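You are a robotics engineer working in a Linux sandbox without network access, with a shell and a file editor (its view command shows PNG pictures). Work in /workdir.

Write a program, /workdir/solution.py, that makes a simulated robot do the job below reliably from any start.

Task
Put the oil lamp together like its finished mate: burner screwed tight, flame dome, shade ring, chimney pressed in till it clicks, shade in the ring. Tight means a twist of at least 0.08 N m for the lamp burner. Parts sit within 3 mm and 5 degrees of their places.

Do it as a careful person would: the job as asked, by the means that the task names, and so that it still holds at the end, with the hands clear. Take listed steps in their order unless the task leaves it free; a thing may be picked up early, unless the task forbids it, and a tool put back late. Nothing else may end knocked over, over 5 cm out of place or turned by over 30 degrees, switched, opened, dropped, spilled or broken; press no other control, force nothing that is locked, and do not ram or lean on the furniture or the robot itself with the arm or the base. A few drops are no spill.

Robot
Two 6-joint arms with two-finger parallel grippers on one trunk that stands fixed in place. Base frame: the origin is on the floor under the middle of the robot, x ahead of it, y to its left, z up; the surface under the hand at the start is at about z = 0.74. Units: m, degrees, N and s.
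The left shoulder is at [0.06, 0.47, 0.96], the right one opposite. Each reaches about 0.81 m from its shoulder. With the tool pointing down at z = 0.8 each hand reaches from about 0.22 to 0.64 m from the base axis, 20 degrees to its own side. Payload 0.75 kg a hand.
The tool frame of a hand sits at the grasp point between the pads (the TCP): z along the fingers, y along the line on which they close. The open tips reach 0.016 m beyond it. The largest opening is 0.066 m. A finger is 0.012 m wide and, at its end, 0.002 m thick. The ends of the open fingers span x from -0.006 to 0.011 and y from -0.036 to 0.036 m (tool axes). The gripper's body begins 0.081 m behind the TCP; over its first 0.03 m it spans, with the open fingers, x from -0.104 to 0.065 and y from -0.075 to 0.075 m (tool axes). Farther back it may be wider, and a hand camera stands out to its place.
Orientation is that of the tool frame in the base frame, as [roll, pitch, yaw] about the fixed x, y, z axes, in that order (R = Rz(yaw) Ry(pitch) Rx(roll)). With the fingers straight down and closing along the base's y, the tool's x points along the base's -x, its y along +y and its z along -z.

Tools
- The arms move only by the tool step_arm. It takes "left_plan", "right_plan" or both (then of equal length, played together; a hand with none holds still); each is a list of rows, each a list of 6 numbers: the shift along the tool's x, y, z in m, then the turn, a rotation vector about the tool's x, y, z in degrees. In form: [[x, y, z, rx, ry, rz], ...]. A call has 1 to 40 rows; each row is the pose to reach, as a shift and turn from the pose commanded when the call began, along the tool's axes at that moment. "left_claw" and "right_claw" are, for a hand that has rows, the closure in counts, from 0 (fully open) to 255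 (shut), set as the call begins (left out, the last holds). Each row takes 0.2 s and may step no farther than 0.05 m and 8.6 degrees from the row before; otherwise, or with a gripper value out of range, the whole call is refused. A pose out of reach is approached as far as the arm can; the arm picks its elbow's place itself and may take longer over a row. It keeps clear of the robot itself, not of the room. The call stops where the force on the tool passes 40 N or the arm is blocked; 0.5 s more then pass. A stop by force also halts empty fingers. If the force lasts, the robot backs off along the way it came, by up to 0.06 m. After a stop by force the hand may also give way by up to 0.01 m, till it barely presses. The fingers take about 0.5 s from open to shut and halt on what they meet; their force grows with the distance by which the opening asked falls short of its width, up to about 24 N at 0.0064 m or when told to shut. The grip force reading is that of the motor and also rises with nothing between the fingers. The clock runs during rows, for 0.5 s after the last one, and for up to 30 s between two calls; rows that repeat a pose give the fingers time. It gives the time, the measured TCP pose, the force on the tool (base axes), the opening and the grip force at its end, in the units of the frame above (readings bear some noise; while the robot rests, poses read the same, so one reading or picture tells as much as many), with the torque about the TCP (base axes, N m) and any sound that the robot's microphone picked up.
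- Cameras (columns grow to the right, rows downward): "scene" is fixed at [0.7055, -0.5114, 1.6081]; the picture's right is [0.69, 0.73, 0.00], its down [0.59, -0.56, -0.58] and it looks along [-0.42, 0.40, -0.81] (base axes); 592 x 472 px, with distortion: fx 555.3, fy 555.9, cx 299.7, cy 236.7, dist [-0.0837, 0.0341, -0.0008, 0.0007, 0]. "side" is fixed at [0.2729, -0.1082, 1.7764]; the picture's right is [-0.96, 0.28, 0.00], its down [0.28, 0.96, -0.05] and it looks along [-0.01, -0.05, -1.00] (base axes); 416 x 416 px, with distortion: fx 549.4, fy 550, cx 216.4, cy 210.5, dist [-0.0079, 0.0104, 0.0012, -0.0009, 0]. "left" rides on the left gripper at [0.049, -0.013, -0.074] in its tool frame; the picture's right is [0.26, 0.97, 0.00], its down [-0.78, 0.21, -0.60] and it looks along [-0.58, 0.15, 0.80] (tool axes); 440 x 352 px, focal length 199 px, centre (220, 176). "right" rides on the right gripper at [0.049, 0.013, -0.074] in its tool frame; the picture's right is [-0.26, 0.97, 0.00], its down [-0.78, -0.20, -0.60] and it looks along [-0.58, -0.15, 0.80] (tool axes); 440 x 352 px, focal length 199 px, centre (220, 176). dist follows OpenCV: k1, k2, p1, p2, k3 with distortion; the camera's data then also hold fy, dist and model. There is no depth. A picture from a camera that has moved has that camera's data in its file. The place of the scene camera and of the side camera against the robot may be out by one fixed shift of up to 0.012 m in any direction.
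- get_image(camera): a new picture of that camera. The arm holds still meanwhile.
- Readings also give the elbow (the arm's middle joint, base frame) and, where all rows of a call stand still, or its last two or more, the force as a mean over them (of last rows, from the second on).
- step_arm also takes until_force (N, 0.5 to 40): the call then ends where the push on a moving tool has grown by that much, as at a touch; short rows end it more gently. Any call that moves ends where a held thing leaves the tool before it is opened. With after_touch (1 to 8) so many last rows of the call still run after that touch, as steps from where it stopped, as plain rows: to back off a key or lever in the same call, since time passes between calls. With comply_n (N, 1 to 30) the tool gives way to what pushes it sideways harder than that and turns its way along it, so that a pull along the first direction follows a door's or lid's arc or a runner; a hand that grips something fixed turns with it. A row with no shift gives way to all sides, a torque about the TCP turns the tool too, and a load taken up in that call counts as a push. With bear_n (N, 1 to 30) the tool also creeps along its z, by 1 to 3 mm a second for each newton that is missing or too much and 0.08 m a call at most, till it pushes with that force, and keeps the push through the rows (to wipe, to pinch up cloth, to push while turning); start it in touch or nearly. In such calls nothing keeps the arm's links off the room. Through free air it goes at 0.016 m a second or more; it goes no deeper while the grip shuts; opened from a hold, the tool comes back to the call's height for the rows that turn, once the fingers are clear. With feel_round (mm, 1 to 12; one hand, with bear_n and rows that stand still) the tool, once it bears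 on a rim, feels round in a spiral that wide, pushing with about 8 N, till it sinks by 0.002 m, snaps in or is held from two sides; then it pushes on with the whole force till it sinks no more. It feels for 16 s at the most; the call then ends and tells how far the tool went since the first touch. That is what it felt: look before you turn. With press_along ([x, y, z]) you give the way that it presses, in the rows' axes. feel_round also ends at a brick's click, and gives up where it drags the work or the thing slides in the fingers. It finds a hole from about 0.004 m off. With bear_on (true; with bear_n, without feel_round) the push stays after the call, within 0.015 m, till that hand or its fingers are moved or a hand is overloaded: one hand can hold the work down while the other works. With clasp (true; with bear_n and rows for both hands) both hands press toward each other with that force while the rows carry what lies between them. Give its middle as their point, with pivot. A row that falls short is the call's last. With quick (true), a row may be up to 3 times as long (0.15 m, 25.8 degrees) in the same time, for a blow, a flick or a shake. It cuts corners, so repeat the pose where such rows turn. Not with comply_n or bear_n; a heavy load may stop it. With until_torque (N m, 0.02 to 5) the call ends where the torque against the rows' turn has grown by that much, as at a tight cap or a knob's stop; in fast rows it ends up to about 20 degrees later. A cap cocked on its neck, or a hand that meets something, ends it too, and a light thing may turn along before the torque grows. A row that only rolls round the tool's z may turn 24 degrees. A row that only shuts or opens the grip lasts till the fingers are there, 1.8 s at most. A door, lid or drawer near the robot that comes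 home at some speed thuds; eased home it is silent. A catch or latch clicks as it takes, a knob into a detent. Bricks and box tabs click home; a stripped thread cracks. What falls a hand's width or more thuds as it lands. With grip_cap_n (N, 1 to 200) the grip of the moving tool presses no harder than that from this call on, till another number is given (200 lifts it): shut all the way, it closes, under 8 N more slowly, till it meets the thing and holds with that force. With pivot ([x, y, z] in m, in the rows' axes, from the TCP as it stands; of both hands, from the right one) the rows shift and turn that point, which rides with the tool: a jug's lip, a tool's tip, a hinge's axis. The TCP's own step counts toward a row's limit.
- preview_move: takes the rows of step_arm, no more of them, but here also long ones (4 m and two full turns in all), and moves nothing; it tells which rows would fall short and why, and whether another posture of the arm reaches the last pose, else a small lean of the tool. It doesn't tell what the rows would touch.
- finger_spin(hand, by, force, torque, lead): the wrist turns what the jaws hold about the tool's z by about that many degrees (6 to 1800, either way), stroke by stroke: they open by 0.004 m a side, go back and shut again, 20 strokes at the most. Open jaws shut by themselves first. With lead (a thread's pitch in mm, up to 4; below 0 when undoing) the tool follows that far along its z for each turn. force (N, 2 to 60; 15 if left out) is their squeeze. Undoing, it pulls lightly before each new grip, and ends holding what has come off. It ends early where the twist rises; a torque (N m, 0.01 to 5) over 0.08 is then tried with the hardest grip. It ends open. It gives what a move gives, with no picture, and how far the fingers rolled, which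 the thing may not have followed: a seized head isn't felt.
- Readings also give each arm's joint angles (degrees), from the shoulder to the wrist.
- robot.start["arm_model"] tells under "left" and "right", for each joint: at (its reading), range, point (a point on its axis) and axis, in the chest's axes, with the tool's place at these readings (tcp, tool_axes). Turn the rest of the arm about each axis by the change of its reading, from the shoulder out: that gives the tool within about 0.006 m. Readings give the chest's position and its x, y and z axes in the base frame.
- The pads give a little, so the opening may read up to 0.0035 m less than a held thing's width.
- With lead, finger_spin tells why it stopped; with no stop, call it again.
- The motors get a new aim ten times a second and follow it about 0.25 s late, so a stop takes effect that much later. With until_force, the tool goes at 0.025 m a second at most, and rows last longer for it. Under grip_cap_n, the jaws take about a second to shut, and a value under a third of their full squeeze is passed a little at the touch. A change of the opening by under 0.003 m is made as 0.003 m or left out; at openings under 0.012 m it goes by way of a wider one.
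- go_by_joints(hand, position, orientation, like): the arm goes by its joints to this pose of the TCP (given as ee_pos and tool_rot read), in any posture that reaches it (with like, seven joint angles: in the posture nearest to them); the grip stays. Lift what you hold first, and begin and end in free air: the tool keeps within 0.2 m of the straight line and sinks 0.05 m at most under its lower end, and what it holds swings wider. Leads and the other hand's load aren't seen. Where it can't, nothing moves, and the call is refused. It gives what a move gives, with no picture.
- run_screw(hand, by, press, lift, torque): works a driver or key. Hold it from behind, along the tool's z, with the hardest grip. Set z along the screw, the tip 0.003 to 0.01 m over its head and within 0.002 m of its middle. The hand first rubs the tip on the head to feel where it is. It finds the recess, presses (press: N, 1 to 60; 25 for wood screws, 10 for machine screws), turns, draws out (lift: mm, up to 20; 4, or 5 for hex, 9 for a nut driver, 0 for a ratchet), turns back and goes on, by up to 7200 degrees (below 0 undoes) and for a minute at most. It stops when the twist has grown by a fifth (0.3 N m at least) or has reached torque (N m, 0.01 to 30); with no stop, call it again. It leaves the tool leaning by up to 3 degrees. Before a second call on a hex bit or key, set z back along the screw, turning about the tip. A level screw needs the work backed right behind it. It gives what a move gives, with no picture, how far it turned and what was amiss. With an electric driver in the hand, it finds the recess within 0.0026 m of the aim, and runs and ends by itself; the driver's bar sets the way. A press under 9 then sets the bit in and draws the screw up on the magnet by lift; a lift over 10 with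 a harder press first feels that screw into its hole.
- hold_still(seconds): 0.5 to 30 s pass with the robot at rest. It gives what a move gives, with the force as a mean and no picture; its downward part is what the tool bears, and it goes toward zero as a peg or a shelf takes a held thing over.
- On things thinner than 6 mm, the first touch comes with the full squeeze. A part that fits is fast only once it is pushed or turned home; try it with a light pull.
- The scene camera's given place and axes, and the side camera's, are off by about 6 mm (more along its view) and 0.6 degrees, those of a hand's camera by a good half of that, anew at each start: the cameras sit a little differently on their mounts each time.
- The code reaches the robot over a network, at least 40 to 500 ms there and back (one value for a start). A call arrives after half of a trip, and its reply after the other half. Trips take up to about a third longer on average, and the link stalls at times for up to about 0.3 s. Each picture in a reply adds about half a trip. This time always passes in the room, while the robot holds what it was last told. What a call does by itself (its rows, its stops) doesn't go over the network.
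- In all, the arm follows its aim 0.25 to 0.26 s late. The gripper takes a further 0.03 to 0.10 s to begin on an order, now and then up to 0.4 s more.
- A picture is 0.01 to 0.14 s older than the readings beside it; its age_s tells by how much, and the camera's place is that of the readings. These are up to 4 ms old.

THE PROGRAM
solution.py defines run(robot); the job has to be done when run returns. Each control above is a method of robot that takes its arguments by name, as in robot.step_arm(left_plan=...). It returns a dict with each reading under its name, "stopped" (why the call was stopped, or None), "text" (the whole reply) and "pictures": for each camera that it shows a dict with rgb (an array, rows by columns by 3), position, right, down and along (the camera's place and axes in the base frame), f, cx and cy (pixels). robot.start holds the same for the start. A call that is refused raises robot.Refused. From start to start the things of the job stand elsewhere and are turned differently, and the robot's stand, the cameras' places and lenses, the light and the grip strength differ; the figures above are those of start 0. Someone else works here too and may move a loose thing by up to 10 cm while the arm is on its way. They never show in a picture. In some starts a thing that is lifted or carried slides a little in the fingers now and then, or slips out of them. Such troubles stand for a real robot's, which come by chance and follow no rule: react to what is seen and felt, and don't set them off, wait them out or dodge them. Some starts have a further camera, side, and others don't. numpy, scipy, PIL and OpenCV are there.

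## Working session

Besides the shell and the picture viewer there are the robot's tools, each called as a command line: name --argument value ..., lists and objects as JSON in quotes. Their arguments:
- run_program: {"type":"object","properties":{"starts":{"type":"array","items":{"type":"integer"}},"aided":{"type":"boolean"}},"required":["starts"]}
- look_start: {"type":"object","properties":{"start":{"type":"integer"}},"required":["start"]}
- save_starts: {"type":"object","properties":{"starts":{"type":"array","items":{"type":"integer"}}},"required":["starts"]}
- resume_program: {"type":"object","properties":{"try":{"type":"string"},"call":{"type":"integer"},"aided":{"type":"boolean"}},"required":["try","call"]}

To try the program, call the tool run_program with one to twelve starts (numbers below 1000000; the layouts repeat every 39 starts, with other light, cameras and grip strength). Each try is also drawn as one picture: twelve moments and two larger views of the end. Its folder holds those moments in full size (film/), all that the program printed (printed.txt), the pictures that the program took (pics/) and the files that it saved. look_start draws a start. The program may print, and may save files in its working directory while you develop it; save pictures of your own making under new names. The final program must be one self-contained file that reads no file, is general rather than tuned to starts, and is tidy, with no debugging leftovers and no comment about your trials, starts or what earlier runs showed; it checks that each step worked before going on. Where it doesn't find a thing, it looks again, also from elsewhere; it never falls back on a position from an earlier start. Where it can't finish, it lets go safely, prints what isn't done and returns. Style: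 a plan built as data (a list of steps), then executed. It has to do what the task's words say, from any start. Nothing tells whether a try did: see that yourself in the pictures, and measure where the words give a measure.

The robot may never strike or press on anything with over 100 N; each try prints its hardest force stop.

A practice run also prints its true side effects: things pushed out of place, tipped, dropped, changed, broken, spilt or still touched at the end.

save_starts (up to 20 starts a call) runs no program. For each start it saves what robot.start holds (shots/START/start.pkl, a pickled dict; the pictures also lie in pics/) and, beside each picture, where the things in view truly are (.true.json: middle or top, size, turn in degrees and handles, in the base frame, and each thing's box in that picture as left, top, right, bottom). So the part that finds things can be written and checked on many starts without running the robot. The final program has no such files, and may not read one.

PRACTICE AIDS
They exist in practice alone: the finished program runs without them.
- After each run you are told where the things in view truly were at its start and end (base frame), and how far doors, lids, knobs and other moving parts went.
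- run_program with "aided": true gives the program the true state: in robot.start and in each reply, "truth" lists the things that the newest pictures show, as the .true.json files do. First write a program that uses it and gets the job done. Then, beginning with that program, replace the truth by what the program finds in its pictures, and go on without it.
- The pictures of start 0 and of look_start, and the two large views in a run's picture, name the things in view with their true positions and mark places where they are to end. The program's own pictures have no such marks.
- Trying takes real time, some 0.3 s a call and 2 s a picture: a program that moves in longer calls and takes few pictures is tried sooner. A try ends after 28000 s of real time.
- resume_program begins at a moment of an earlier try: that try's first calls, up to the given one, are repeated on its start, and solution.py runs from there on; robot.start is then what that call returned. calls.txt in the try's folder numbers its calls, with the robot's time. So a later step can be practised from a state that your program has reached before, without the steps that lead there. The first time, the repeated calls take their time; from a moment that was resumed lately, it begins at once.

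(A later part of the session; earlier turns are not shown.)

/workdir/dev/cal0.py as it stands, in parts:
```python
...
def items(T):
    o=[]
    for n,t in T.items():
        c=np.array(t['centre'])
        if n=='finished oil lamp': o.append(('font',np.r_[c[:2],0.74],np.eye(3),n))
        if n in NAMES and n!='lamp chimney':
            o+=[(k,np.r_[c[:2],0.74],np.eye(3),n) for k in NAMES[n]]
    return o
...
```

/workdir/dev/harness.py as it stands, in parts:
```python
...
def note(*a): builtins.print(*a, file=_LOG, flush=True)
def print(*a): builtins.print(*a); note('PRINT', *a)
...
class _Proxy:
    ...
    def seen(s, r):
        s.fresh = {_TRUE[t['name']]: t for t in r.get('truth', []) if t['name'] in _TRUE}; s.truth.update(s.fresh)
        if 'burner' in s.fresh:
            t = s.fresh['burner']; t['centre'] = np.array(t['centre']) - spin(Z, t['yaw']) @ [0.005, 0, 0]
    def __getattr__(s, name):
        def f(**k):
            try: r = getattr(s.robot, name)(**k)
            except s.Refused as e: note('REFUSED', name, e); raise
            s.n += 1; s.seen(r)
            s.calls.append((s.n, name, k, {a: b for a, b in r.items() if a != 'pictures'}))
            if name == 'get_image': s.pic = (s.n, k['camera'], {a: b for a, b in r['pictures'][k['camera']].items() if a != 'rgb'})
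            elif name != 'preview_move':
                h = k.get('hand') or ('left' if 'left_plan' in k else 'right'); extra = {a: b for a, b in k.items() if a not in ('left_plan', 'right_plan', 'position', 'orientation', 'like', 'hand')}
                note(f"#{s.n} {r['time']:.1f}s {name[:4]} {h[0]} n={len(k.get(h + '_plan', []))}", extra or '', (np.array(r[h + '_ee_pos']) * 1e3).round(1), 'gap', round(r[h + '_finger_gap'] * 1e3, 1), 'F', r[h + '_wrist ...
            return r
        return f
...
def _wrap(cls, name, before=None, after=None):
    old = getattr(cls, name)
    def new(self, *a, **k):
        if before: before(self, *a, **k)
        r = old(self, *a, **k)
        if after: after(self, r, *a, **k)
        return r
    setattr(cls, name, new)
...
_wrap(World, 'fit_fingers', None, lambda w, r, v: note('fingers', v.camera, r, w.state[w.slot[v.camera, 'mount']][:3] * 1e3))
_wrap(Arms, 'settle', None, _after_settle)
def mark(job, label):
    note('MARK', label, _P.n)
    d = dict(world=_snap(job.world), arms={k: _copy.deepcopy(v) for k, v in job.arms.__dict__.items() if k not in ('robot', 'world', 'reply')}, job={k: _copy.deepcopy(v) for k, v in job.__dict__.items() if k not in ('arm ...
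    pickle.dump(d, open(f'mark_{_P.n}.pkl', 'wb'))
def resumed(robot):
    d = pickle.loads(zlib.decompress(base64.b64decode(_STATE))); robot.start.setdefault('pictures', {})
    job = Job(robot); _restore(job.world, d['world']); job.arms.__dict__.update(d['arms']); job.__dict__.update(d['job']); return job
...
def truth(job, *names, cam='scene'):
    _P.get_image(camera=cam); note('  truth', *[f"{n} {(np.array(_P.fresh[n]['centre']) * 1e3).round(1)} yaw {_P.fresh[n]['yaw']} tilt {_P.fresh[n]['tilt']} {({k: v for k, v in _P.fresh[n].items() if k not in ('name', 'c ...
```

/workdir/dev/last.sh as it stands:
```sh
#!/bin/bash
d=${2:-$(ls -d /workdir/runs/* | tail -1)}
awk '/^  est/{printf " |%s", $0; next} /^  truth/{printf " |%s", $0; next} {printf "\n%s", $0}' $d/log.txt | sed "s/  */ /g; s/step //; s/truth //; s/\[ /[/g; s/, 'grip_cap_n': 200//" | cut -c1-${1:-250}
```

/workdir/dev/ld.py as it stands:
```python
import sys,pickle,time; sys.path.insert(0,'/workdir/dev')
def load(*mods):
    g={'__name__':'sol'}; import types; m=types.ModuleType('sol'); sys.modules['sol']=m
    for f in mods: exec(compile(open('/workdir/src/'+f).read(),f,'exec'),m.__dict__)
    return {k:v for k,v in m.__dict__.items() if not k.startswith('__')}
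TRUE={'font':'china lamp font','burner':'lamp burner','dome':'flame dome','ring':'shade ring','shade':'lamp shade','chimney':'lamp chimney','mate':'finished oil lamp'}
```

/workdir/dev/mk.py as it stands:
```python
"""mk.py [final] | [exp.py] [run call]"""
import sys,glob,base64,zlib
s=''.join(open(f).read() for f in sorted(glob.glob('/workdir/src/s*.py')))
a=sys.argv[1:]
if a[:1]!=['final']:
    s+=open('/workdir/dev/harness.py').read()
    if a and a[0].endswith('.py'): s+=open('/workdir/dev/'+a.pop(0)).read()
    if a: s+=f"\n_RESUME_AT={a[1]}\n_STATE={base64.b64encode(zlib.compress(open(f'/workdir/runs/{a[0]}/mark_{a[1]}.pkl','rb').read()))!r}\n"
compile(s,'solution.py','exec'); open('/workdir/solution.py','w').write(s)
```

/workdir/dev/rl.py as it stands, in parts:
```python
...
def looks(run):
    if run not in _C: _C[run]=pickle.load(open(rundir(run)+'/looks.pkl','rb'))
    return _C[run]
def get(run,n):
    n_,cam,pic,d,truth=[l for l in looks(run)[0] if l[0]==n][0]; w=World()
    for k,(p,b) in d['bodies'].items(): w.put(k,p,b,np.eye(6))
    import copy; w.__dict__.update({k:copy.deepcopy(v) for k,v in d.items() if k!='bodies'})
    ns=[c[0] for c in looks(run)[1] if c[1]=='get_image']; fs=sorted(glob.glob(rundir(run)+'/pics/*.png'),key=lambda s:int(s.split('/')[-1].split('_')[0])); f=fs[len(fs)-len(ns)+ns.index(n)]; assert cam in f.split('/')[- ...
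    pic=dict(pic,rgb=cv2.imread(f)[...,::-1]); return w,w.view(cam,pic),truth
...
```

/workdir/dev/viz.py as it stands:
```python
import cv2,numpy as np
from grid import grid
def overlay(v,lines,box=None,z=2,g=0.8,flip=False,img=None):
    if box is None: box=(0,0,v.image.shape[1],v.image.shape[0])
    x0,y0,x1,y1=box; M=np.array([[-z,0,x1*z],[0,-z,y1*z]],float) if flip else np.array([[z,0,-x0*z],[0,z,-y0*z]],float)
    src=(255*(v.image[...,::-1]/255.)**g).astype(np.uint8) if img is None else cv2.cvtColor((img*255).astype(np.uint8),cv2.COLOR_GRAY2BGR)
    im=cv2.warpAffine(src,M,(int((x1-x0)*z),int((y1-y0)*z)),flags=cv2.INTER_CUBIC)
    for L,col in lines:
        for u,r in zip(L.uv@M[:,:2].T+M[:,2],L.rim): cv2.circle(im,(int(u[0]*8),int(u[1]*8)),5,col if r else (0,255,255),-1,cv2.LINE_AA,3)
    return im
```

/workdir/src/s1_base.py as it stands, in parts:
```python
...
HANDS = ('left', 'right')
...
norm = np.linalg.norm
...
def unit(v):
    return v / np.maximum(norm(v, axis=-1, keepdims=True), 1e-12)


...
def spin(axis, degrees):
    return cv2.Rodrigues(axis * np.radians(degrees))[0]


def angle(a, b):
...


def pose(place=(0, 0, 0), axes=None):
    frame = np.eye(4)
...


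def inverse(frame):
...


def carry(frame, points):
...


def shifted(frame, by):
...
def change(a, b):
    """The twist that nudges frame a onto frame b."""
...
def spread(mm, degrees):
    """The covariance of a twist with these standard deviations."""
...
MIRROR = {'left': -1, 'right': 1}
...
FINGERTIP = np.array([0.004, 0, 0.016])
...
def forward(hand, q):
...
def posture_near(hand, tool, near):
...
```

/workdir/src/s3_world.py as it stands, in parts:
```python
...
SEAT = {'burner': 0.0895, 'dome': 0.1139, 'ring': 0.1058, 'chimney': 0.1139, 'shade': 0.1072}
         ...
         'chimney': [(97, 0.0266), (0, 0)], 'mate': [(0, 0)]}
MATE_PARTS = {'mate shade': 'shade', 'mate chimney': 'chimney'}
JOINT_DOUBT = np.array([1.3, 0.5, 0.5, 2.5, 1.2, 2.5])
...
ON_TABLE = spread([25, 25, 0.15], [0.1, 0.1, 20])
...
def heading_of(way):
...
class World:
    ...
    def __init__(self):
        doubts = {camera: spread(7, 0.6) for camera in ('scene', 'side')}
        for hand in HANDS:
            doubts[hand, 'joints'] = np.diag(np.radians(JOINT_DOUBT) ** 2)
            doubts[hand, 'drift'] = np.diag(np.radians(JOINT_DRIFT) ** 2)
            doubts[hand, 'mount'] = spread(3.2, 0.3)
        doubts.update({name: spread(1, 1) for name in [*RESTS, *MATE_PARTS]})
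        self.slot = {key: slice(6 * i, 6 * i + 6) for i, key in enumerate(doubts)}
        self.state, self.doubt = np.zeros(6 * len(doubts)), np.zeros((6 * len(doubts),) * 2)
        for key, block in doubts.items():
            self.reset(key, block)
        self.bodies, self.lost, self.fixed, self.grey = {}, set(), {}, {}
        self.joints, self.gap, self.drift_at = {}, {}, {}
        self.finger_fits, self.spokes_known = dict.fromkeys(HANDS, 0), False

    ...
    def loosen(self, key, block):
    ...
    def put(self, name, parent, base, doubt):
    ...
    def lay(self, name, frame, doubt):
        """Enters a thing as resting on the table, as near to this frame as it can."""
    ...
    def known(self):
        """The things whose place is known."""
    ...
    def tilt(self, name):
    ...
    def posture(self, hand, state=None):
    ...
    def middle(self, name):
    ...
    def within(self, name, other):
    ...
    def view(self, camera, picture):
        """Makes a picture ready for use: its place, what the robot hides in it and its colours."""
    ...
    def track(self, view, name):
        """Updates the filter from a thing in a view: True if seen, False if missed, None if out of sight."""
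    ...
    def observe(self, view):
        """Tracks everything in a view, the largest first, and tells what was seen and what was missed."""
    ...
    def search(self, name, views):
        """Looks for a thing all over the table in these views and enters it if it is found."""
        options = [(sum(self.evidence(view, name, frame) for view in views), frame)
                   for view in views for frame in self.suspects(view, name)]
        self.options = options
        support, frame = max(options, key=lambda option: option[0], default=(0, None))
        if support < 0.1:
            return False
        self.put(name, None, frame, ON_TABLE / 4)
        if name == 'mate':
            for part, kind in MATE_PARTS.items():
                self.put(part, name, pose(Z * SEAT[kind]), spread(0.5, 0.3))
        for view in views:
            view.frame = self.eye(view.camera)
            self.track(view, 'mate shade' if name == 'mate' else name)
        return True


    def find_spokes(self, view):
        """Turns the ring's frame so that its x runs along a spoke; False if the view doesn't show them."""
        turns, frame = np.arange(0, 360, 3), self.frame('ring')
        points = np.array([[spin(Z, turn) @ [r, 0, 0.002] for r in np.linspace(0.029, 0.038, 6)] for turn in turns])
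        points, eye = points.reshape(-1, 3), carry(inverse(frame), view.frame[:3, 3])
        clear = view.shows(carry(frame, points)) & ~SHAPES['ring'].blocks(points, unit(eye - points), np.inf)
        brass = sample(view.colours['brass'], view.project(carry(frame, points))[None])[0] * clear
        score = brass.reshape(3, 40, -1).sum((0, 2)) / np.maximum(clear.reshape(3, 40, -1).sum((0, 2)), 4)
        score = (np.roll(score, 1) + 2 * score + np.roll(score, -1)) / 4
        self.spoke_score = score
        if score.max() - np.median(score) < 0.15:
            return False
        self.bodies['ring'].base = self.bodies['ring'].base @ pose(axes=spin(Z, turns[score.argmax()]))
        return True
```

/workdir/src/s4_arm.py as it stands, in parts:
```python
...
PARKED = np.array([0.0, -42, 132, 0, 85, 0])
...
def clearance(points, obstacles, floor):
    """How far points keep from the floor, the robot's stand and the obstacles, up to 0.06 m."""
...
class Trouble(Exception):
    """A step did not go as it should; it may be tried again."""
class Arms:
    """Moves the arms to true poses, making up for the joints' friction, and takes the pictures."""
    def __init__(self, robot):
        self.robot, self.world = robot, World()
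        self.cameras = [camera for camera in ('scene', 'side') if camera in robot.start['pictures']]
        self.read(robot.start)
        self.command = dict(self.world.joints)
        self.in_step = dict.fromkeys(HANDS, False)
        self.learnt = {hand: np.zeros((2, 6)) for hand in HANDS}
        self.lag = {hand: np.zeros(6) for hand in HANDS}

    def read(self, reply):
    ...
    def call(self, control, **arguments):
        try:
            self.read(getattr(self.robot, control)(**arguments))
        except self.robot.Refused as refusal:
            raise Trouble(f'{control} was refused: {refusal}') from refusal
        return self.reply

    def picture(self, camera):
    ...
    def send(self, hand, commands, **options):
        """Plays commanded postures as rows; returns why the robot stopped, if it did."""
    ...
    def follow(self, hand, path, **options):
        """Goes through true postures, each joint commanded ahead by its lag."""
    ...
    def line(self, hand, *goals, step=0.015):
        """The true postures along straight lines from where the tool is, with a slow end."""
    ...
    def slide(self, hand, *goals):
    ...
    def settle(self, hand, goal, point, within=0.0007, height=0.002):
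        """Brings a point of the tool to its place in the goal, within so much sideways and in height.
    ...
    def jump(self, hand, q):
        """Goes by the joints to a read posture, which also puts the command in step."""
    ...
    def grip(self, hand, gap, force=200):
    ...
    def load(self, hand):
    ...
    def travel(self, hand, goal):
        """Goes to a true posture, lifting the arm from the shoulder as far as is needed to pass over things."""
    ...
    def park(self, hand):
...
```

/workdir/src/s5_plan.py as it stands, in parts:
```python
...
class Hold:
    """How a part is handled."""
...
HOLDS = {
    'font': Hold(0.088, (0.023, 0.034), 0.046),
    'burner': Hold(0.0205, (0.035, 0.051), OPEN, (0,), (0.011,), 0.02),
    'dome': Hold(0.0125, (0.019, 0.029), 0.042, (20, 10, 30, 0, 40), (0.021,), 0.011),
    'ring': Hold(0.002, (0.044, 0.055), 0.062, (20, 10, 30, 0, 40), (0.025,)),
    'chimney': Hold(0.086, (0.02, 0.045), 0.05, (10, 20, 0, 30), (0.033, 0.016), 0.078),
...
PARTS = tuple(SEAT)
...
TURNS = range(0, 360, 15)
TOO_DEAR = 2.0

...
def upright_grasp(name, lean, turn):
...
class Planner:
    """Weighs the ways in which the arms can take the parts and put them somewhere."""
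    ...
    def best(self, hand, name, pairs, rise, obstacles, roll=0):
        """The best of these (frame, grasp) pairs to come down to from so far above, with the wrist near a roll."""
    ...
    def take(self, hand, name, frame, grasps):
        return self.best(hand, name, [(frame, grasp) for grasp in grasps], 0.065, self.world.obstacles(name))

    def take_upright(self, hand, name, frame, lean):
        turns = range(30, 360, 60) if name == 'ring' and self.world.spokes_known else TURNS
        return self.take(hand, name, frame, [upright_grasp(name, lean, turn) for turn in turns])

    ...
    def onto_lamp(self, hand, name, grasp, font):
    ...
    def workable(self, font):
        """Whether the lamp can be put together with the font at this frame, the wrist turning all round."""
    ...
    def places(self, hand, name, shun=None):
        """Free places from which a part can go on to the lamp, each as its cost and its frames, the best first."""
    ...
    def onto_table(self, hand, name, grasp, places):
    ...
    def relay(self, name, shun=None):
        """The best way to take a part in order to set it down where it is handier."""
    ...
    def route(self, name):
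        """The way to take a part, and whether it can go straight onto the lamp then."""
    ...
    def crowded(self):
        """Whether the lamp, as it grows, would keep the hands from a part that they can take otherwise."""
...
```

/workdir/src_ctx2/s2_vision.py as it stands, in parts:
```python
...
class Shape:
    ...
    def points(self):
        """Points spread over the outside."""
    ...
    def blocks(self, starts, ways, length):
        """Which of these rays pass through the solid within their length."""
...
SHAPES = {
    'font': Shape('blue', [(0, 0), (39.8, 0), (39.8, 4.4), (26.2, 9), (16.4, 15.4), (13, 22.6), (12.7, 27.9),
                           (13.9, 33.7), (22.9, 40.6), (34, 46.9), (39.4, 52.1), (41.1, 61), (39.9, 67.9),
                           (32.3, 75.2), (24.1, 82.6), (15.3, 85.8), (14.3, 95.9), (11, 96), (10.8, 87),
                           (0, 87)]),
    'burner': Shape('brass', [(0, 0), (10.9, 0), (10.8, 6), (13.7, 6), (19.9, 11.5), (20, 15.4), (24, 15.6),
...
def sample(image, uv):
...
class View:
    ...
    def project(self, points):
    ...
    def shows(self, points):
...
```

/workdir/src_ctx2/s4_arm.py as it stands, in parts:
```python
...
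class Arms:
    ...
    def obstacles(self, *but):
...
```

```bash
cd /workdir; python3 - <<'EOF'
p='src/s5_plan.py'; s=open(p).read()
s=s.replace("""        return self.best(hand, name, [(frame, grasp) for grasp in grasps], 0.065, self.world.obstacles(name))
""","""        obstacles = self.world.obstacles(name, self.world.bodies[name].parent or name)
        return self.best(hand, name, [(frame, grasp) for grasp in grasps], 0.065, obstacles)
""")
open(p,'w').write(s)
p='src/s4_arm.py'; s=open(p).read()
s=s.replace("""        self.in_step = dict.fromkeys(HANDS, False)
""","""        self.in_step, self.sounds = dict.fromkeys(HANDS, False), ''
""")
s=s.replace("""            raise Trouble(f'{control} was refused: {refusal}') from refusal
""","""            raise Trouble(f'{control} was refused: {refusal}') from refusal
        self.sounds += self.reply['text'].lower()
""")
open(p,'w').write(s)
EOF
cat > src/s6_job.py <<'EOF'


# ---------------------------------------------------------------- the job

LOOKOUTS = [PARKED + [turn, out, -out, 0, 0, 0] for turn, out in ((60, 10), (45, 35), (10, 30))]
PUSH = 0.005
TIGHT = 0.1


class Job:
    """The skills of which the plan is made."""

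    def __init__(self, robot):
        self.arms = Arms(robot)
        self.world = self.arms.world
        self.planner = Planner(self.world)
        self.views, self.done = [], set()

    # Looking.

    def look(self, *cameras):
        """Takes new pictures; returns the things seen in them, and those that weren't where they should be."""
        world, seen, missed, self.views = self.world, set(), set(), []
        for name in filter(None, map(self.arms.held, HANDS)):
            world.loosen(name, spread(0.3, 0.5))
        for camera in cameras:
            self.views.append(self.arms.picture(camera))
            for name, found in world.observe(self.views[-1]).items():
                if found is not None:
                    (seen if found else missed).add(name)
        seen |= {world.bodies[name].parent for name in seen}
        return seen, missed - seen

    def watch(self, hand):
        """Looks from a hand, and seeks anew whatever has been moved; returns the things seen."""
        world, (seen, missed) = self.world, self.look(hand)
        views, held = self.views, self.arms.held(hand)
        if held:
            self.feel(hand)
        if held and held not in seen:
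            world.loosen(held, spread(2.5, 6))
            seen |= {held} if world.track(views[0], held) else set()
        strays = {name for name in missed if world.bodies[name].parent is None} - {'mate'}
        if strays:
            strays -= self.look(*self.arms.cameras)[0]
            self.views = views + self.views
        for name in strays:
            world.lost.add(name)
            if world.search(name, self.views) and world.track(views[0], name):
                seen.add(name)
            world.lost.discard(name)
        return seen

    def see(self, hand, name):
        if name not in self.watch(hand):
            if self.world.bodies[name].parent is None:
                self.world.lost.add(name)
            raise Trouble(f'the {name} is not where it was')

    def feel(self, hand):
        """Makes sure that the fingers still have their part."""
        name = self.arms.held(hand)
        if not HOLDS[name].gaps[0] < self.world.gap[hand] < HOLDS[name].gaps[1]:
            self.world.lay(name, self.world.frame(name), ON_TABLE)
            self.world.lost.add(name)
            raise Trouble(f'the {name} is not between the fingers')

    def find(self, *names):
        """Seeks what is missing of these: with the fixed cameras, with the arms out of their way, from the hands."""
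        arms, world = self.arms, self.world

        def missing():
            return [name for name in ('mate', 'shade', 'font', *PARTS[:-1]) if name not in world.known()]

        free = [hand for hand in HANDS if not arms.held(hand)]
        stands = [(None, None)] + [(hand, q) for hand in free[::-1] for q in LOOKOUTS]
        for hand, q in stands:
            if not set(names) & set(missing()):
                break
            for other in free:
                arms.park(other) if other != hand else arms.travel(hand, q)
            self.look(*arms.cameras, *([hand] if hand else []))
            for name in missing():
                world.search(name, self.views)
        return not set(names) & set(missing())

    def need(self, *names):
        if not self.find(*names):
            raise Trouble(f"could not find the {' or the '.join(set(names) - set(self.world.known()))}")

    # Taking and leaving.

    def approach(self, hand, posture):
        for other in HANDS:
            if other != hand:
                self.arms.park(other)
        self.arms.travel(hand, posture)

    def close_in(self, hand, name, grasp, rise, within, height):
        """Brings the open fingers to so far above a grasp, looking after each move."""
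        world = self.world
        for _ in range(3):
            before = world.middle(name)
            self.arms.settle(hand, shifted(world.frame(name) @ grasp, Z * rise), FINGERTIP, within, height)
            self.see(hand, name)
            if norm(world.middle(name) - before) > 0.012:
                raise Trouble(f'the {name} has been moved')
            off = carry(world.frame(name) @ grasp, FINGERTIP) + Z * rise - carry(world.frame(hand), FINGERTIP)
            if norm(off[:2]) < within + 0.0005 and abs(off[2]) < height + 0.0005:
                break

    def close(self, hand, name):
        """Shuts the fingers on a part, which centres it between them."""
        world = self.world
        self.arms.grip(hand, 0)
        held = world.within(name, hand)
        nearest = carry(held, Z * carry(inverse(held), FINGERTIP)[2])
        world.put(name, hand, shifted(held, -Y * nearest[1]), spread([1.5, 0.5, 1.5], [1.5, 3, 1.5]))
        self.feel(hand)

    def pick(self, name, way):
        """Takes a part up; False if a first look calls for another way."""
        arms, world, hand = self.arms, self.world, way.hand
        arms.grip(hand, HOLDS[name].opening)
        self.approach(hand, way.posture)
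        self.see(hand, name)
        if name == 'ring' and not world.spokes_known:
            world.spokes_known = world.find_spokes(self.views[0])
            return False
        twist = change(way.frame, world.frame(name))
        if norm(twist[:3]) > 0.015 or norm(twist[3:]) > 0.15:
            return False
        top = carry(world.frame(name), SHAPES[name].points())[:, 2].max()
        above = top - carry(world.frame(name) @ way.grasp, FINGERTIP)[2] + 0.008
        self.close_in(hand, name, way.grasp, min(above, 0.045), 0.0015, 0.003)
        self.close_in(hand, name, way.grasp, 0, 0.001, 0.0012)
        self.close(hand, name)
        self.watch(hand)
        arms.slide(hand, shifted(world.frame(hand), Z * 0.04))
        self.watch(hand)
        return True

    def bring(self, hand, name, frame):
        """Moves a held part straight to a frame, or against what is in its way."""
        tool = frame @ inverse(self.world.within(name, hand))
        return self.arms.follow(hand, self.arms.line(hand, tool, step=0.006))

    def leave(self, hand, name, parent, rise):
        """Opens the fingers, leaving their part on the table or on the lamp, and lifts them."""
        arms, world = self.arms, self.world
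        if parent:
            world.put(name, parent, world.within(name, parent), spread(1.2, 2))
        else:
            world.lay(name, world.frame(name), ON_TABLE / 100)
        arms.grip(hand, HOLDS[name].opening)
        arms.slide(hand, shifted(world.frame(hand), Z * rise))

    def set_down(self, hand, name, shun=None):
        """Sets a held part down on a free place."""
        world, planner = self.world, self.planner
        way = planner.onto_table(hand, name, world.within(hand, name), planner.places(hand, name, shun))
        if way.cost == np.inf:
            raise Trouble(f'there is no place for the {name}')
        self.approach(hand, way.posture)
        self.watch(hand)
        if clearance(carry(way.frame, SHAPES[name].points()), world.obstacles(name), 0) < 0.01:
            raise Trouble(f'the place for the {name} has been taken')
        self.arms.slide(hand, shifted(way.frame, Z * 0.012) @ inverse(world.within(name, hand)))
        self.watch(hand)
        self.bring(hand, name, shifted(way.frame, -Z * 0.003))
        self.feel(hand)
        self.leave(hand, name, None, 0.045)
        self.see(hand, name)

    def move(self, name, shun=None):
        """Carries a part to a handier place."""
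        for _ in range(4):
            way = self.planner.relay(name, shun)
            if way.cost == np.inf:
                break
            if self.pick(name, way):
                return self.set_down(way.hand, name, shun)
        raise Trouble(f'there is no way to move the {name}')

    def fetch(self, name):
        """Gets a part into a hand that can put it on the lamp, by way of other places if need be."""
        world, planner = self.world, self.planner
        for _ in range(9):
            self.need('font', name)
            hand = world.bodies[name].parent
            if hand in HANDS:
                way = planner.onto_lamp(hand, name, world.within(hand, name), world.frame('font'))
                if way.cost < np.inf and angle(-way.grasp[:3, 2], Z) < max(HOLDS[name].leans) + 12:
                    return way
                self.set_down(hand, name)
                continue
            way, straight = planner.route(name)
            if way.cost == np.inf:
                blocker = planner.blocker(name)
                if not blocker:
                    break
                self.move(blocker, world.middle(blocker))
            elif self.pick(name, way) and not straight:
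                self.set_down(way.hand, name)
        raise Trouble(f'there is no way to take the {name}')

    # At the lamp.

    def aim(self, name, rise, aside=(0, 0)):
        """A held part's frame when it is upright so far above its seat."""
        part, seat = self.world.frame(name), self.world.frame('font') @ pose([*aside, SEAT[name] + rise])
        return pose(seat[:3, 3], cv2.Rodrigues(np.cross(part[:3, 2], seat[:3, 2]))[0] @ part[:3, :3])

    def misfit(self, name):
        """How far a part is off the lamp's axis, above its seat, and askew."""
        frame = self.world.within(name, 'font')
        return norm(frame[:2, 3]), frame[2, 3] - SEAT[name], angle(frame[:3, 2], Z)

    def align(self, hand, name, rise):
        world = self.world
        for _ in range(4):
            before, held = world.middle('font'), world.within(name, hand)
            self.arms.settle(hand, self.aim(name, rise) @ inverse(held), held[:3, 3])
            if 'font' not in self.watch(hand) and 'font' not in self.look(*self.arms.cameras)[0]:
                world.lost.add('font')
            if 'font' in world.lost or norm(world.middle('font') - before) > 0.012:
                raise Trouble('the font has been moved')
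            if self.misfit(name)[0] < 0.001 and self.misfit(name)[2] < 2:
                break

    def offer(self, name):
        """Fetches a part and lines it up just above its seat; returns the hand."""
        way = self.fetch(name)
        self.approach(way.hand, way.posture)
        before = self.world.middle('font')
        self.watch(way.hand)
        if norm(self.world.middle('font') - before) > 0.025:
            raise Trouble('the font has been moved')
        for rise in HOLDS[name].rises:
            self.align(way.hand, name, rise)
        return way.hand

    def sink(self, hand, name, depth):
        """Lowers a held part with a light push, feeling round if it stays more than so far above its seat."""
        self.bring(hand, name, self.aim(name, depth - PUSH))
        for radius in (0.001, 0.002, 0.003):
            if self.misfit(name)[1] < depth + 0.002:
                return
            back = inverse(self.world.within(name, hand))
            rise = self.misfit(name)[1] - PUSH
            ring = [self.aim(name, rise, spin(Z, turn)[:2, 0] * radius) @ back for turn in range(0, 361, 45)]
            self.arms.follow(hand, self.arms.line(hand, *ring))
            self.bring(hand, name, self.aim(name, max(depth, self.misfit(name)[1] - 0.004) - PUSH))
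        if self.misfit(name)[1] > depth + 0.003:
            raise Trouble(f'the {name} does not go down onto its seat')

    def check_seat(self, hand, name):
        self.watch(hand)
        aside, rise, askew = self.misfit(name)
        if aside > 0.0025 or abs(rise) > 0.0025 or askew > 4:
            raise Trouble(f'the {name} does not sit right')

    def twist(self, hand, name, degrees, step, **options):
        """Turns a held part clockwise about its own axis, keeping up the push."""
        arms, held = self.arms, self.world.within(name, hand)
        path = [arms.command[hand]]
        start = forward(hand, path[0]) @ held
        for turn in np.linspace(0, degrees, int(degrees / step) + 2)[1:]:
            q = posture_near(hand, start @ pose(axes=spin(Z, -turn)) @ inverse(held), path[-1])
            if q is None:
                raise Trouble('the turn leaves the reach of the arm')
            path.append(q)
        return arms.send(hand, path[1:], **options)

    def regrip(self, hand):
        """Lets go of the burner, winds the wrist back and takes it again."""
        arms, world = self.arms, self.world
        rise = np.clip(self.misfit('burner')[1], 0, 0.005)
        self.leave(hand, 'burner', 'font', 0.012)
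        world.put('burner', 'font', pose(Z * (SEAT['burner'] + rise)), spread([0.5, 0.5, 1], 1))
        arms.send(hand, np.linspace(arms.command[hand], [*arms.command[hand][:5], -155 * MIRROR[hand]], 16)[1:])
        self.see(hand, 'burner')
        grasp = upright_grasp('burner', 0, heading_of(world.within(hand, 'burner')[:3, 1]) - 90)
        arms.settle(hand, world.frame('burner') @ grasp, FINGERTIP, 0.001, 0.0015)
        self.close(hand, 'burner')

    # The steps.

    def survey(self, _):
        for hand in HANDS:
            if not self.arms.in_step[hand]:
                self.arms.picture(hand)
                self.arms.jump(hand, PARKED)
        self.find('mate', 'font', *PARTS)
        self.need('font')

    def place_font(self, name):
        self.need(name)
        if not self.planner.workable(self.world.frame(name)) or self.planner.crowded():
            self.move(name)

    def screw_in(self, name):
        arms, hand = self.arms, self.offer(name)
        self.sink(hand, name, 0.005)
        for _ in range(9):
            self.bring(hand, name, self.aim(name, self.misfit(name)[1] - 0.009))
            stop = self.twist(hand, name, 150 - MIRROR[hand] * arms.command[hand][5], 7.8, until_torque=TIGHT)
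            self.feel(hand)
            if stop:
                break
            self.regrip(hand)
        self.leave(hand, name, 'font', 0.035)
        self.check_seat(hand, name)

    def set_on(self, name):
        hand = self.offer(name)
        self.sink(hand, name, 0)
        self.leave(hand, name, 'font', 0.03)
        self.check_seat(hand, name)

    def press_in(self, name):
        hand = self.offer(name)
        for push in np.arange(0.004, 0.03, 0.004):
            self.arms.sounds = ''
            stop = self.bring(hand, name, self.aim(name, -push))
            if stop or 'click' in self.arms.sounds:
                break
        self.bring(hand, name, self.aim(name, -0.002))
        self.leave(hand, name, 'font', 0.04)
        self.check_seat(hand, name)


def run(robot):
    pass
EOF
python3 - <<'EOF'
p='/workdir/dev/harness.py'; s=open(p).read()
s=s.replace("""*[l for l in r['text'].split('\\n') if any(x in l.lower() for x in ('sound', 'hear', 'click', 'thud', 'reach', 'crack'))])""",
"""*[l for l in r['text'].split('\\n') if not l.startswith(('time', 'left_', 'right_', 'chest', 'right joints', 'left joints'))])""")
s=s.replace("if k not in ('arms', 'world', 'views', 'view')}","if k not in ('arms', 'world', 'views', 'view', 'planner')}")
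s=s.replace("""_wrap(Arms, 'settle', None, _after_settle)
""","""_wrap(Arms, 'settle', None, _after_settle)
_wrap(World, 'find_spokes', None, lambda w, r, v: note('spokes', r, w.spoke_score.max().round(2), np.median(w.spoke_score).round(2), round(heading_of(w.frame('ring')[:3, 0]) % 120), _P.truth.get('ring', {}).get('yaw', 0) % 120))
for _n in ('pick', 'set_down', 'move', 'align', 'sink', 'regrip', 'leave', 'find'):
    _wrap(Job, _n, (lambda n: lambda j, *a: note('>>', n, *[(x.hand, round(x.cost, 2), round(angle(-x.grasp[:3, 2], Z)), x.posture.round(0).tolist()) if isinstance(x, Way) else x for x in a]) if n != 'find' else None)(_n))
_wrap(Job, 'bring', None, lambda j, r, hand, name, frame: note('  misfit', (j.world.within(name, 'font')[:3, 3] - Z * SEAT.get(name, 0)) * 1e3, round(j.world.tilt(name), 1)) if name != 'font' else None)
_wrap(Job, 'check_seat', None, lambda j, r, hand, name: note('  seat', name, np.array(j.misfit(name)) * [1e3, 1e3, 1]))
""")
open(p,'w').write(s)
EOF
cat > dev/e4.py <<'EOF'
def experiment(robot):
    job=resumed(robot) if _STATE else Job(robot)
    for skill,name in [('survey',None),('place_font','font'),('screw_in','burner'),('set_on','dome'),('set_on','ring'),('press_in','chimney'),('set_on','shade')]:
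        if (skill,name) in job.done: continue
        note('STEP',skill,name); getattr(job,skill)(name); job.done.add((skill,name)); truth(job,'font',name); mark(job,name)
EOF
python3 dev/mk.py e4.py
```

```text
(no output)
```

run_program --starts '[0]' --aided true

```text
start 0: the program ran to its end; ended at 43 s after 32 calls; force stops 0; side effects: nl burner is still touched; picture: runs/015_start0/film.png
truly, at the start (base frame, m): china lamp font middle [0.447, -0.204, 0.788], turned -74.0 degrees; flame dome middle [0.402, -0.116, 0.753], turned 82.0 degrees; shade ring middle [0.505, -0.012, 0.744], turned -53.0 degrees; lamp shade middle [0.465, -0.384, 0.774], turned -4.0 degrees; lamp burner middle [0.283, -0.115, 0.76], turned -24.0 degrees; lamp chimney middle [0.278, -0.407, 0.76], turned 40.0 degrees; cracked idler wheel middle [0.398, 0.245, 0.745], turned -90.0 degrees; new idler wheel middle [0.308, 0.25, 0.745], turned -90.0 degrees; green scrap tray middle [0.513, 0.225, 0.751], turned -90.0 degrees; finished oil lamp middle [0.698, -0.12, 0.851], turned -120.0 degrees; tent card middle [0.678, 0.0, 0.765], turned -90.0 degrees
truly, at the end (base frame, m): china lamp font middle [0.446, -0.205, 0.788], turned -75.0 degrees; flame dome middle [0.402, -0.116, 0.753], turned 82.0 degrees; shade ring middle [0.505, -0.012, 0.744], turned -53.0 degrees; lamp shade middle [0.465, -0.384, 0.774], turned -4.0 degrees; lamp burner middle [0.45, -0.207, 0.854], turned -28.0 degrees; lamp chimney middle [0.278, -0.407, 0.76], turned 40.0 degrees; finished oil lamp middle [0.698, -0.12, 0.851], turned -120.0 degrees; portable record player middle [0.428, 0.44, 0.796], turned -90.0 degrees; tent card middle [0.678, 0.0, 0.765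], turned -90.0 degrees; turntable platter middle [0.368, 0.668, 0.76], turned -90.0 degrees; new idler wheel middle [0.308, 0.25, 0.745], turned -90.0 degrees; cracked idler wheel middle [0.398, 0.245, 0.745], turned -90.0 degrees; green scrap tray middle [0.513, 0.225, 0.751], turned -90.0 degrees
ote('STEP',skill,name); getattr(job,skill)(name); job.done.add((skill,name)); truth(job,'font',name); mark(job,name)
                             ~~~~~~~~~~~~~~~~~~^^^^^^
  File "solution.py", line 1566, in screw_in
    arms, hand = self.arms, self.offer(name)
                            ~~~~~~~~~~^^^^^^
  File "solution.py", line 1503, in offer
    self.align(way.hand, name, rise)
    ~~~~~~~~~~^^^^^^^^^^^^^^^^^^^^^^
  File "solution.py", line 1638, in new
    r = old(self, *a, **k)
  File "solution.py", line 1487, in align
    if 'font' not in self.watch(hand) and 'font' not in self.look(*self.arms.cameras)[0]:
                     ~~~~~~~~~~^^^^^^
  File "solution.py", line 1302, in watch
    self.feel(hand)
    ~~~~~~~~~^^^^^^
  File "solution.py", line 1329, in feel
    raise Trouble(f'the {name} is not between the fingers')
<run_path>.Trouble: the burner is not between the fingers
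```

```bash
cd /workdir; bash dev/last.sh 200 | head -60
```

```text
STEP survey None
fingers left True [-0.78 -1.36 3.04]
#2 3.5s go_b l n=0 [220.7 470.4 1022.4] gap 66.0 F [4.2, -0.8, 3.8] [0.01, 0.27, 0.03] 
fingers right True [0.87 3.03 2.9 ]
#4 5.5s go_b r n=0 [220.5 -469.9 1022. ] gap 66.0 F [3.1, 0.6, 3.8] [-0.09, 0.25, -0.03] 
#5 look scene | err
#6 look side | err
search mate ['scene', 'side'] True [0.86 -1.31 -1.38] [0.705, -0.125, 0.788]
search shade ['scene', 'side'] True [1.35 1.35 -0.15] [0.473, -0.387, 0.775]
search font ['scene', 'side'] True [1.23 1.2 1.2 ] [0.452, -0.205, 0.788]
search burner ['scene', 'side'] True [1.25 1.23 0.01] [0.283, -0.114, 0.76]
search dome ['scene', 'side'] True [0.92 0.92 -0.12] [0.408, -0.117, 0.754]
search ring ['scene', 'side'] True [0.93 0.93] [0.51, -0.013, 0.744]
search chimney ['scene', 'side'] True [0.94 0.94 0.38] [0.285, -0.408, 0.76] | font [447. -204. 788.] yaw -74.0 tilt 0 ;
MARK None 7
STEP place_font font | font [447. -204. 788.] yaw -74.0 tilt 0 ; font [447. -204. 788.] yaw -74.0 tilt 0 ;
MARK font 8
STEP screw_in burner
>> pick burner ('right', np.float64(0.44), 0, [58.0, 24.0, 100.0, 0.0, 56.0, 7.0])
#9 14.3s r n=3 {'right_claw': 0} [220. -469.8 1021. ] gap 66.0 F [2.8, 1.0, 1.4] [-0.08, 0.15, -0.01] 
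#10 19.5s r n=22 [283.2 -108.8 842.8] gap 66.0 F [-4.1, -7.4, 2.5] [-0.14, 0.18, -0.02] 
fingers right True [0.79 3.06 2.94]
#11 look right fo:1.00/0.3/0 bu:0.94/1.0/3 ri:0.96/1.0/2 do:0.91/0.2/1 | err fo[4.4 -1.9 -0. ] do[4.6 -2. 0.5] ri[4.1 -1.3 0.5] bu[4.3 -2.4 0. ]
#12 21.6s r n=4 [283.1 -113.1 805. ] gap 66.0 F [0.7, 1.2, 3.6] [-0.19, 0.16, -0.02] 
 settle True [0.84 -0.09 0.77] [0.05 -0.09 0.26] q [58. 28. 102. -0. 50. 6.]
#13 look right bu:0.88/1.0/3 ri:0.91/1.0/2 | err ri[4.4 -1. 0.5] bu[4.5 -2.3 0. ]
#14 23.4s r n=3 [282.4 -112. 778.7] gap 66.0 F [0.5, 1.4, 3.7] [-0.23, 0.08, 0.05] 
#15 24.4s r n=1 [282. -112.7 776.7] gap 66.0 F [-2.0, -3.0, 4.0] [-0.17, 0.0, 0.06] 
 settle True [-0.51 0.16 -0.48] [0.11 0.17 -0.08] q [58. 31. 103. 0. 46. 6.]
#16 look right bu:0.82/1.0/2 ri:0.89/0.9/1 | err ri[4.1 -1.2 0.5] bu[4.1 -2.7 0. ]
#17 26.3s r n=3 {'right_claw': 255} [282.5 -112.4 776.4] gap 39.5 F [-3.2, -3.6, 4.0] [0.24, 0.0, -0.05] 
#18 look right bu:0.88/0.8/1 ri:0.92/0.5/1 | err ri[3.9 -1.4 0.5] bu[4. -1.7 -0.5]t0.6/0
#19 28.3s r n=4 [282.2 -112.2 816.5] gap 39.5 F [0.4, 1.4, -6.5] [0.25, -0.12, -0.01] 
#20 look right fo:0.96/0.2/0 bu:0.91/0.8/0 ri:0.95/0.6/0 | err fo[4.2 -2.3 -0. ] ri[3.9 -1.6 0.5] bu[3.8 -2.1 -0.2]t0.5/0
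#21 32.7s r n=16 [451. -201.9 904.3] gap 39.5 F [-4.3, -3.4, 1.6] [-0.12, 0.22, 0.0] 
#22 look right fo:1.00/0.7/1 bu:0.78/0.8/0 ma:0.88/0.5/1 ri:0.93/0.9/2 | err fo[4.1 -2.1 0. ] ri[3.9 -1.6 0.5] bu[4.3 -2.6 -0.7]t0.1/0
>> align right burner 0.011
#23 34.5s r n=3 [449.1 -201.1 878.7] gap 39.5 F [0.8, 1.1, 3.7] [-0.18, 0.18, 0.05] 
#24 35.5s r n=1 [445.6 -200. 877.1] gap 39.3 F [-4.6, -2.6, 1.5] [0.05, -0.24, 0.02] 
#25 36.4s r n=1 [446. -198.7 877.3] gap 10.9 F [-0.2, 0.5, 0.6] [-0.01, 0.19, -0.03] 
#26 37.4s r n=1 [446.6 -199.3 877. ] gap 10.9 F [-0.4, 1.0, 7.4] [-0.04, 0.32, -0.03] 
#27 38.3s r n=1 [446.6 -199.3 877. ] gap 10.9 F [1.7, 1.5, 6.7] [0.0, 0.19, -0.05] 
#28 39.3s r n=1 [446.7 -199.3 877. ] gap 10.9 F [3.4, 4.0, 7.1] [-0.07, 0.32, -0.09] 
#29 40.3s r n=1 [446.6 -199.3 877. ] gap 10.9 F [2.6, 2.1, 7.3] [-0.04, 0.32, -0.06] 
#30 41.3s r n=1 [446.6 -199.3 877. ] gap 10.9 F [1.5, 2.6, 6.5] [-0.04, 0.24, -0.04] 
#31 42.2s r n=1 [446.6 -199.4 877. ] gap 10.9 F [1.6, 2.2, 5.5] [-0.03, 0.31, -0.08] 
 settle False [-0.91 0.2 -0.52] [-0.37 -0.06 0.27] q [35. 30. 83. -0. 68. -59.]
#32 look right fo:0.97/0.7/7 bu:0.52/0.6/4 ma:0.92/0.7/1 | err fo[4.4 -1.1 0. ] bu[3.7 0.8 5.6]t0.7/0
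Traceback (most recent call last):
 File "solution.py", line 1674, in run
 try: (globals().get('experiment') or _run)(_P)
 ~~~~~~~~~~~~~~~~~~~~~~~~~~~~~~~~~~~~~^^^^
 File "solution.py", line 1685, in experiment
 note('STEP',skill,name); getattr(job,skill)(name); job.done.add((skill,name)); truth(job,'font',name); mark(job,name)
 ~~~~~~~~~~~~~~~~~~^^^^^^
 File "solution.py", line 1566, in screw_in
 arms, hand = self.arms, self.offer(name)
 ~~~~~~~~~~^^^^^^
 File "solution.py", line 1503, in offer
```

```bash
cd /workdir; python3 - <<'EOF'
import pickle,numpy as np
l,c=pickle.load(open('runs/015_start0/looks.pkl','rb'))
for n,name,k,r in c:
    if n>=15:
        if 'right_ee_pos' in r: z=r['right_ee_pos']
        t=[t for t in r.get('truth',[]) if t['name']=='lamp burner']
        print(n,name,z,r.get('right_finger_gap'),r.get('right_finger_force'),[(np.round(x['centre'],4),x['tilt'],round(z[2]-x['centre'][2],4)) for x in t])
EOF
cd dev; python3 rl.py 015 16:burner:45- 18:burner:45- 22:burner:45- 32:burner:45- s330 c4
```

```text
15 step_arm [0.282, -0.1127, 0.7767] 0.066 0.1 [(array([ 0.2784, -0.113 ,  0.76  ]), 0, np.float64(0.0167))]
16 get_image [0.282, -0.1127, 0.7767] None None [(array([ 0.2784, -0.113 ,  0.76  ]), 0, np.float64(0.0167))]
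17 step_arm [0.2825, -0.1124, 0.7764] 0.0395 24.0 [(array([ 0.2784, -0.114 ,  0.76  ]), 0, np.float64(0.0164))]
18 get_image [0.2825, -0.1124, 0.7764] None None [(array([ 0.2784, -0.114 ,  0.76  ]), 0, np.float64(0.0164))]
19 step_arm [0.2822, -0.1122, 0.8165] 0.0395 24.2 [(array([ 0.2784, -0.114 ,  0.8   ]), 0, np.float64(0.0165))]
20 get_image [0.2822, -0.1122, 0.8165] None None [(array([ 0.2784, -0.114 ,  0.8   ]), 0, np.float64(0.0165))]
21 step_arm [0.451, -0.2019, 0.9043] 0.0395 24.1 [(array([ 0.4502, -0.2055,  0.888 ]), 0, np.float64(0.0163))]
22 get_image [0.451, -0.2019, 0.9043] None None [(array([ 0.4502, -0.2055,  0.888 ]), 0, np.float64(0.0163))]
23 step_arm [0.4491, -0.2011, 0.8787] 0.0395 24.2 [(array([ 0.4482, -0.2045,  0.862 ]), 0, np.float64(0.0167))]
24 step_arm [0.4456, -0.2, 0.8771] 0.0393 23.4 [(array([ 0.4452, -0.2033,  0.858 ]), 1, np.float64(0.0191))]
25 step_arm [0.446, -0.1987, 0.8773] 0.0109 24.0 [(array([ 0.4456, -0.2047,  0.854 ]), 0, np.float64(0.0233))]
26 step_arm [0.4466, -0.1993, 0.877] 0.0109 24.0 [(array([ 0.4456, -0.2047,  0.854 ]), 0, np.float64(0.023))]
27 step_arm [0.4466, -0.1993, 0.877] 0.0109 24.3 [(array([ 0.4456, -0.2047,  0.854 ]), 0, np.float64(0.023))]
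28 step_arm [0.4467, -0.1993, 0.877] 0.0109 24.2 [(array([ 0.4456, -0.2047,  0.854 ]), 0, np.float64(0.023))]
29 step_arm [0.4466, -0.1993, 0.877] 0.0109 23.9 [(array([ 0.4456, -0.2047,  0.854 ]), 0, np.float64(0.023))]
30 step_arm [0.4466, -0.1993, 0.877] 0.0109 23.8 [(array([ 0.4456, -0.2047,  0.854 ]), 0, np.float64(0.023))]
31 step_arm [0.4466, -0.1994, 0.877] 0.0109 24.4 [(array([ 0.4456, -0.2047,  0.854 ]), 0, np.float64(0.023))]
32 get_image [0.4466, -0.1994, 0.877] None None [(array([ 0.4456, -0.2047,  0.854 ]), 0, np.float64(0.023))]
```

View /workdir/out/g.png

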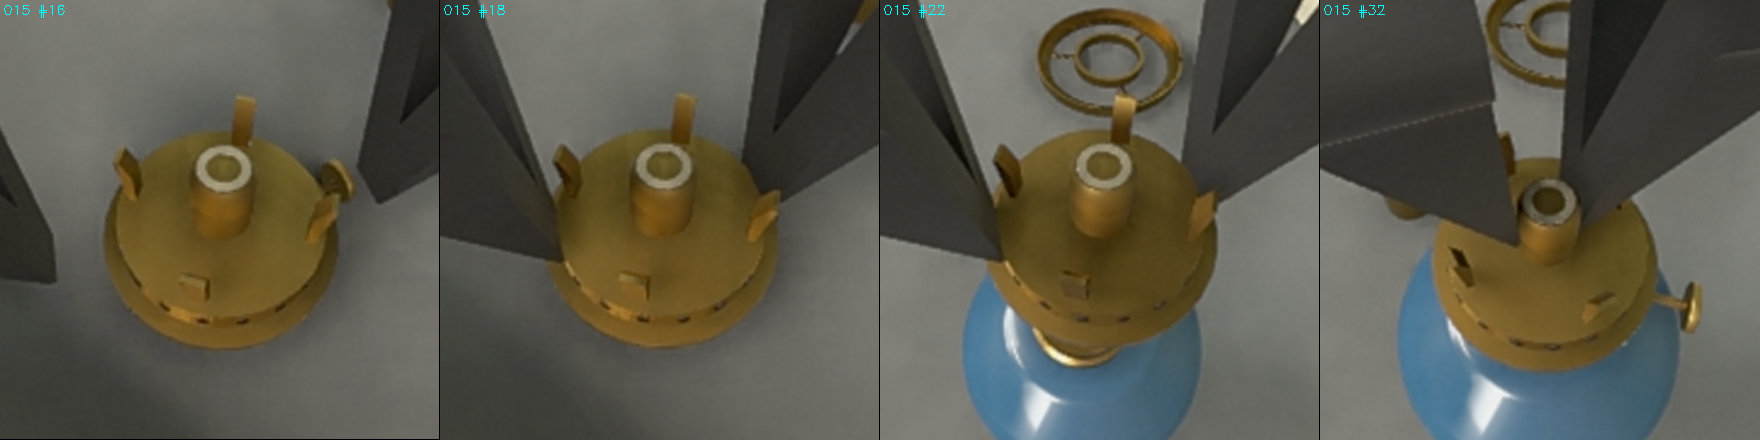

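```bash
cd /workdir; python3 - <<'EOF'
p='src/s3_world.py'; s=open(p).read()
i=s.index("    def find_spokes(")
s=s[:i]+'''    def find_turn(self, view, name):
        """Turns a part's frame so that its x runs along one of its rods, if the view shows them."""
        count, inner, outer, height = RODS[name]
        turns, frame = np.arange(0, 360, 3), self.frame(name)
        points = np.array([spin(Z, turn) @ [r, 0, height] for turn in turns for r in np.linspace(inner, outer, 6)])
        eye = carry(inverse(frame), view.frame[:3, 3])
        clear = view.shows(carry(frame, points)) & ~SHAPES[name].blocks(points, unit(eye - points), np.inf)
        brass = sample(view.colours['brass'], view.project(carry(frame, points))[None])[0] * clear
        brass, clear = (values.reshape(count, -1, 6).sum((0, 2)) for values in (brass, clear))
        score = sum(np.roll(brass / np.maximum(clear, 4), k) for k in (-1, 0, 0, 1)) / 4
        self.spoke_score = score
        if score.max() - np.median(score) > 0.15:
            body = self.bodies[name]
            self.bodies[name] = replace(body, base=body.base @ pose(axes=spin(Z, turns[score.argmax()])))
            self.turn_known.add(name)
'''
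s=s.replace("self.finger_fits, self.spokes_known = dict.fromkeys(HANDS, 0), False","self.finger_fits, self.turn_known = dict.fromkeys(HANDS, 0), set()")
s=s.replace("MATE_PARTS = {","# The ring's spokes and the stem of the burner's wheel: how many, from and to what radius, at what height.\nRODS = {'ring': (3, 0.029, 0.038, 0.002), 'burner': (1, 0.027, 0.034, 0.011)}\nMATE_PARTS = {",1)
s=s.replace("""        self.put(name, None, frame, ON_TABLE / 4)
""","""        self.put(name, None, frame, ON_TABLE / 4)
        self.turn_known.discard(name)
""")
open(p,'w').write(s)
p='src/s5_plan.py'; s=open(p).read()
s=s.replace("turns = range(30, 360, 60) if name == 'ring' and self.world.spokes_known else TURNS","turns = CLEAR_TURNS[name] if name in self.world.turn_known else TURNS")
s=s.replace("TOO_DEAR = 2.0","CLEAR_TURNS = {'ring': range(30, 360, 60), 'burner': [turn for turn in TURNS if (turn + 45) % 180 <= 90]}\nTOO_DEAR = 2.0")
s=s.replace("'burner': Hold(0.0205,","'burner': Hold(0.007,")
open(p,'w').write(s)
p='src/s6_job.py'; s=open(p).read()
s=s.replace("""        if name == 'ring' and not world.spokes_known:
            world.spokes_known = world.find_spokes(self.views[0])
            return False
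""","""        if name in RODS and name not in world.turn_known and world.tilt(name) < 20:
            world.find_turn(self.views[0], name)
            return False
""")
s=s.replace("self.leave(hand, 'burner', 'font', 0.012)","self.leave(hand, 'burner', 'font', 0.03 - carry(world.within(hand, 'burner'), FINGERTIP)[2])")
s=s.replace("arms.settle(hand, world.frame('burner') @ grasp, FINGERTIP, 0.001, 0.0015)","arms.settle(hand, shifted(world.frame('burner') @ grasp, Z * OVER_WHEEL), FINGERTIP, 0.001, 0.0015)")
s=s.replace("TIGHT = 0.1\n","TIGHT = 0.1\nOVER_WHEEL = 0.013\n")
open(p,'w').write(s)
p='dev/harness.py'; s=open(p).read()
s=s.replace("""_wrap(World, 'find_spokes', None, lambda w, r, v: note('spokes', r, w.spoke_score.max().round(2), np.median(w.spoke_score).round(2), round(heading_of(w.frame('ring')[:3, 0]) % 120), _P.truth.get('ring', {}).get('yaw', 0) % 120))""",
"""_wrap(World, 'find_turn', None, lambda w, r, v, n: note('turn', n, w.spoke_score.max().round(2), np.median(w.spoke_score).round(2), round(heading_of(w.frame(n)[:3, 0])), _P.truth.get(n, {}).get('yaw', 0)))""")
s=s.replace("round(x.cost, 2)","round(float(x.cost), 2)")
open(p,'w').write(s)
EOF
python3 dev/mk.py e4.py
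```

```text
(no output)
```

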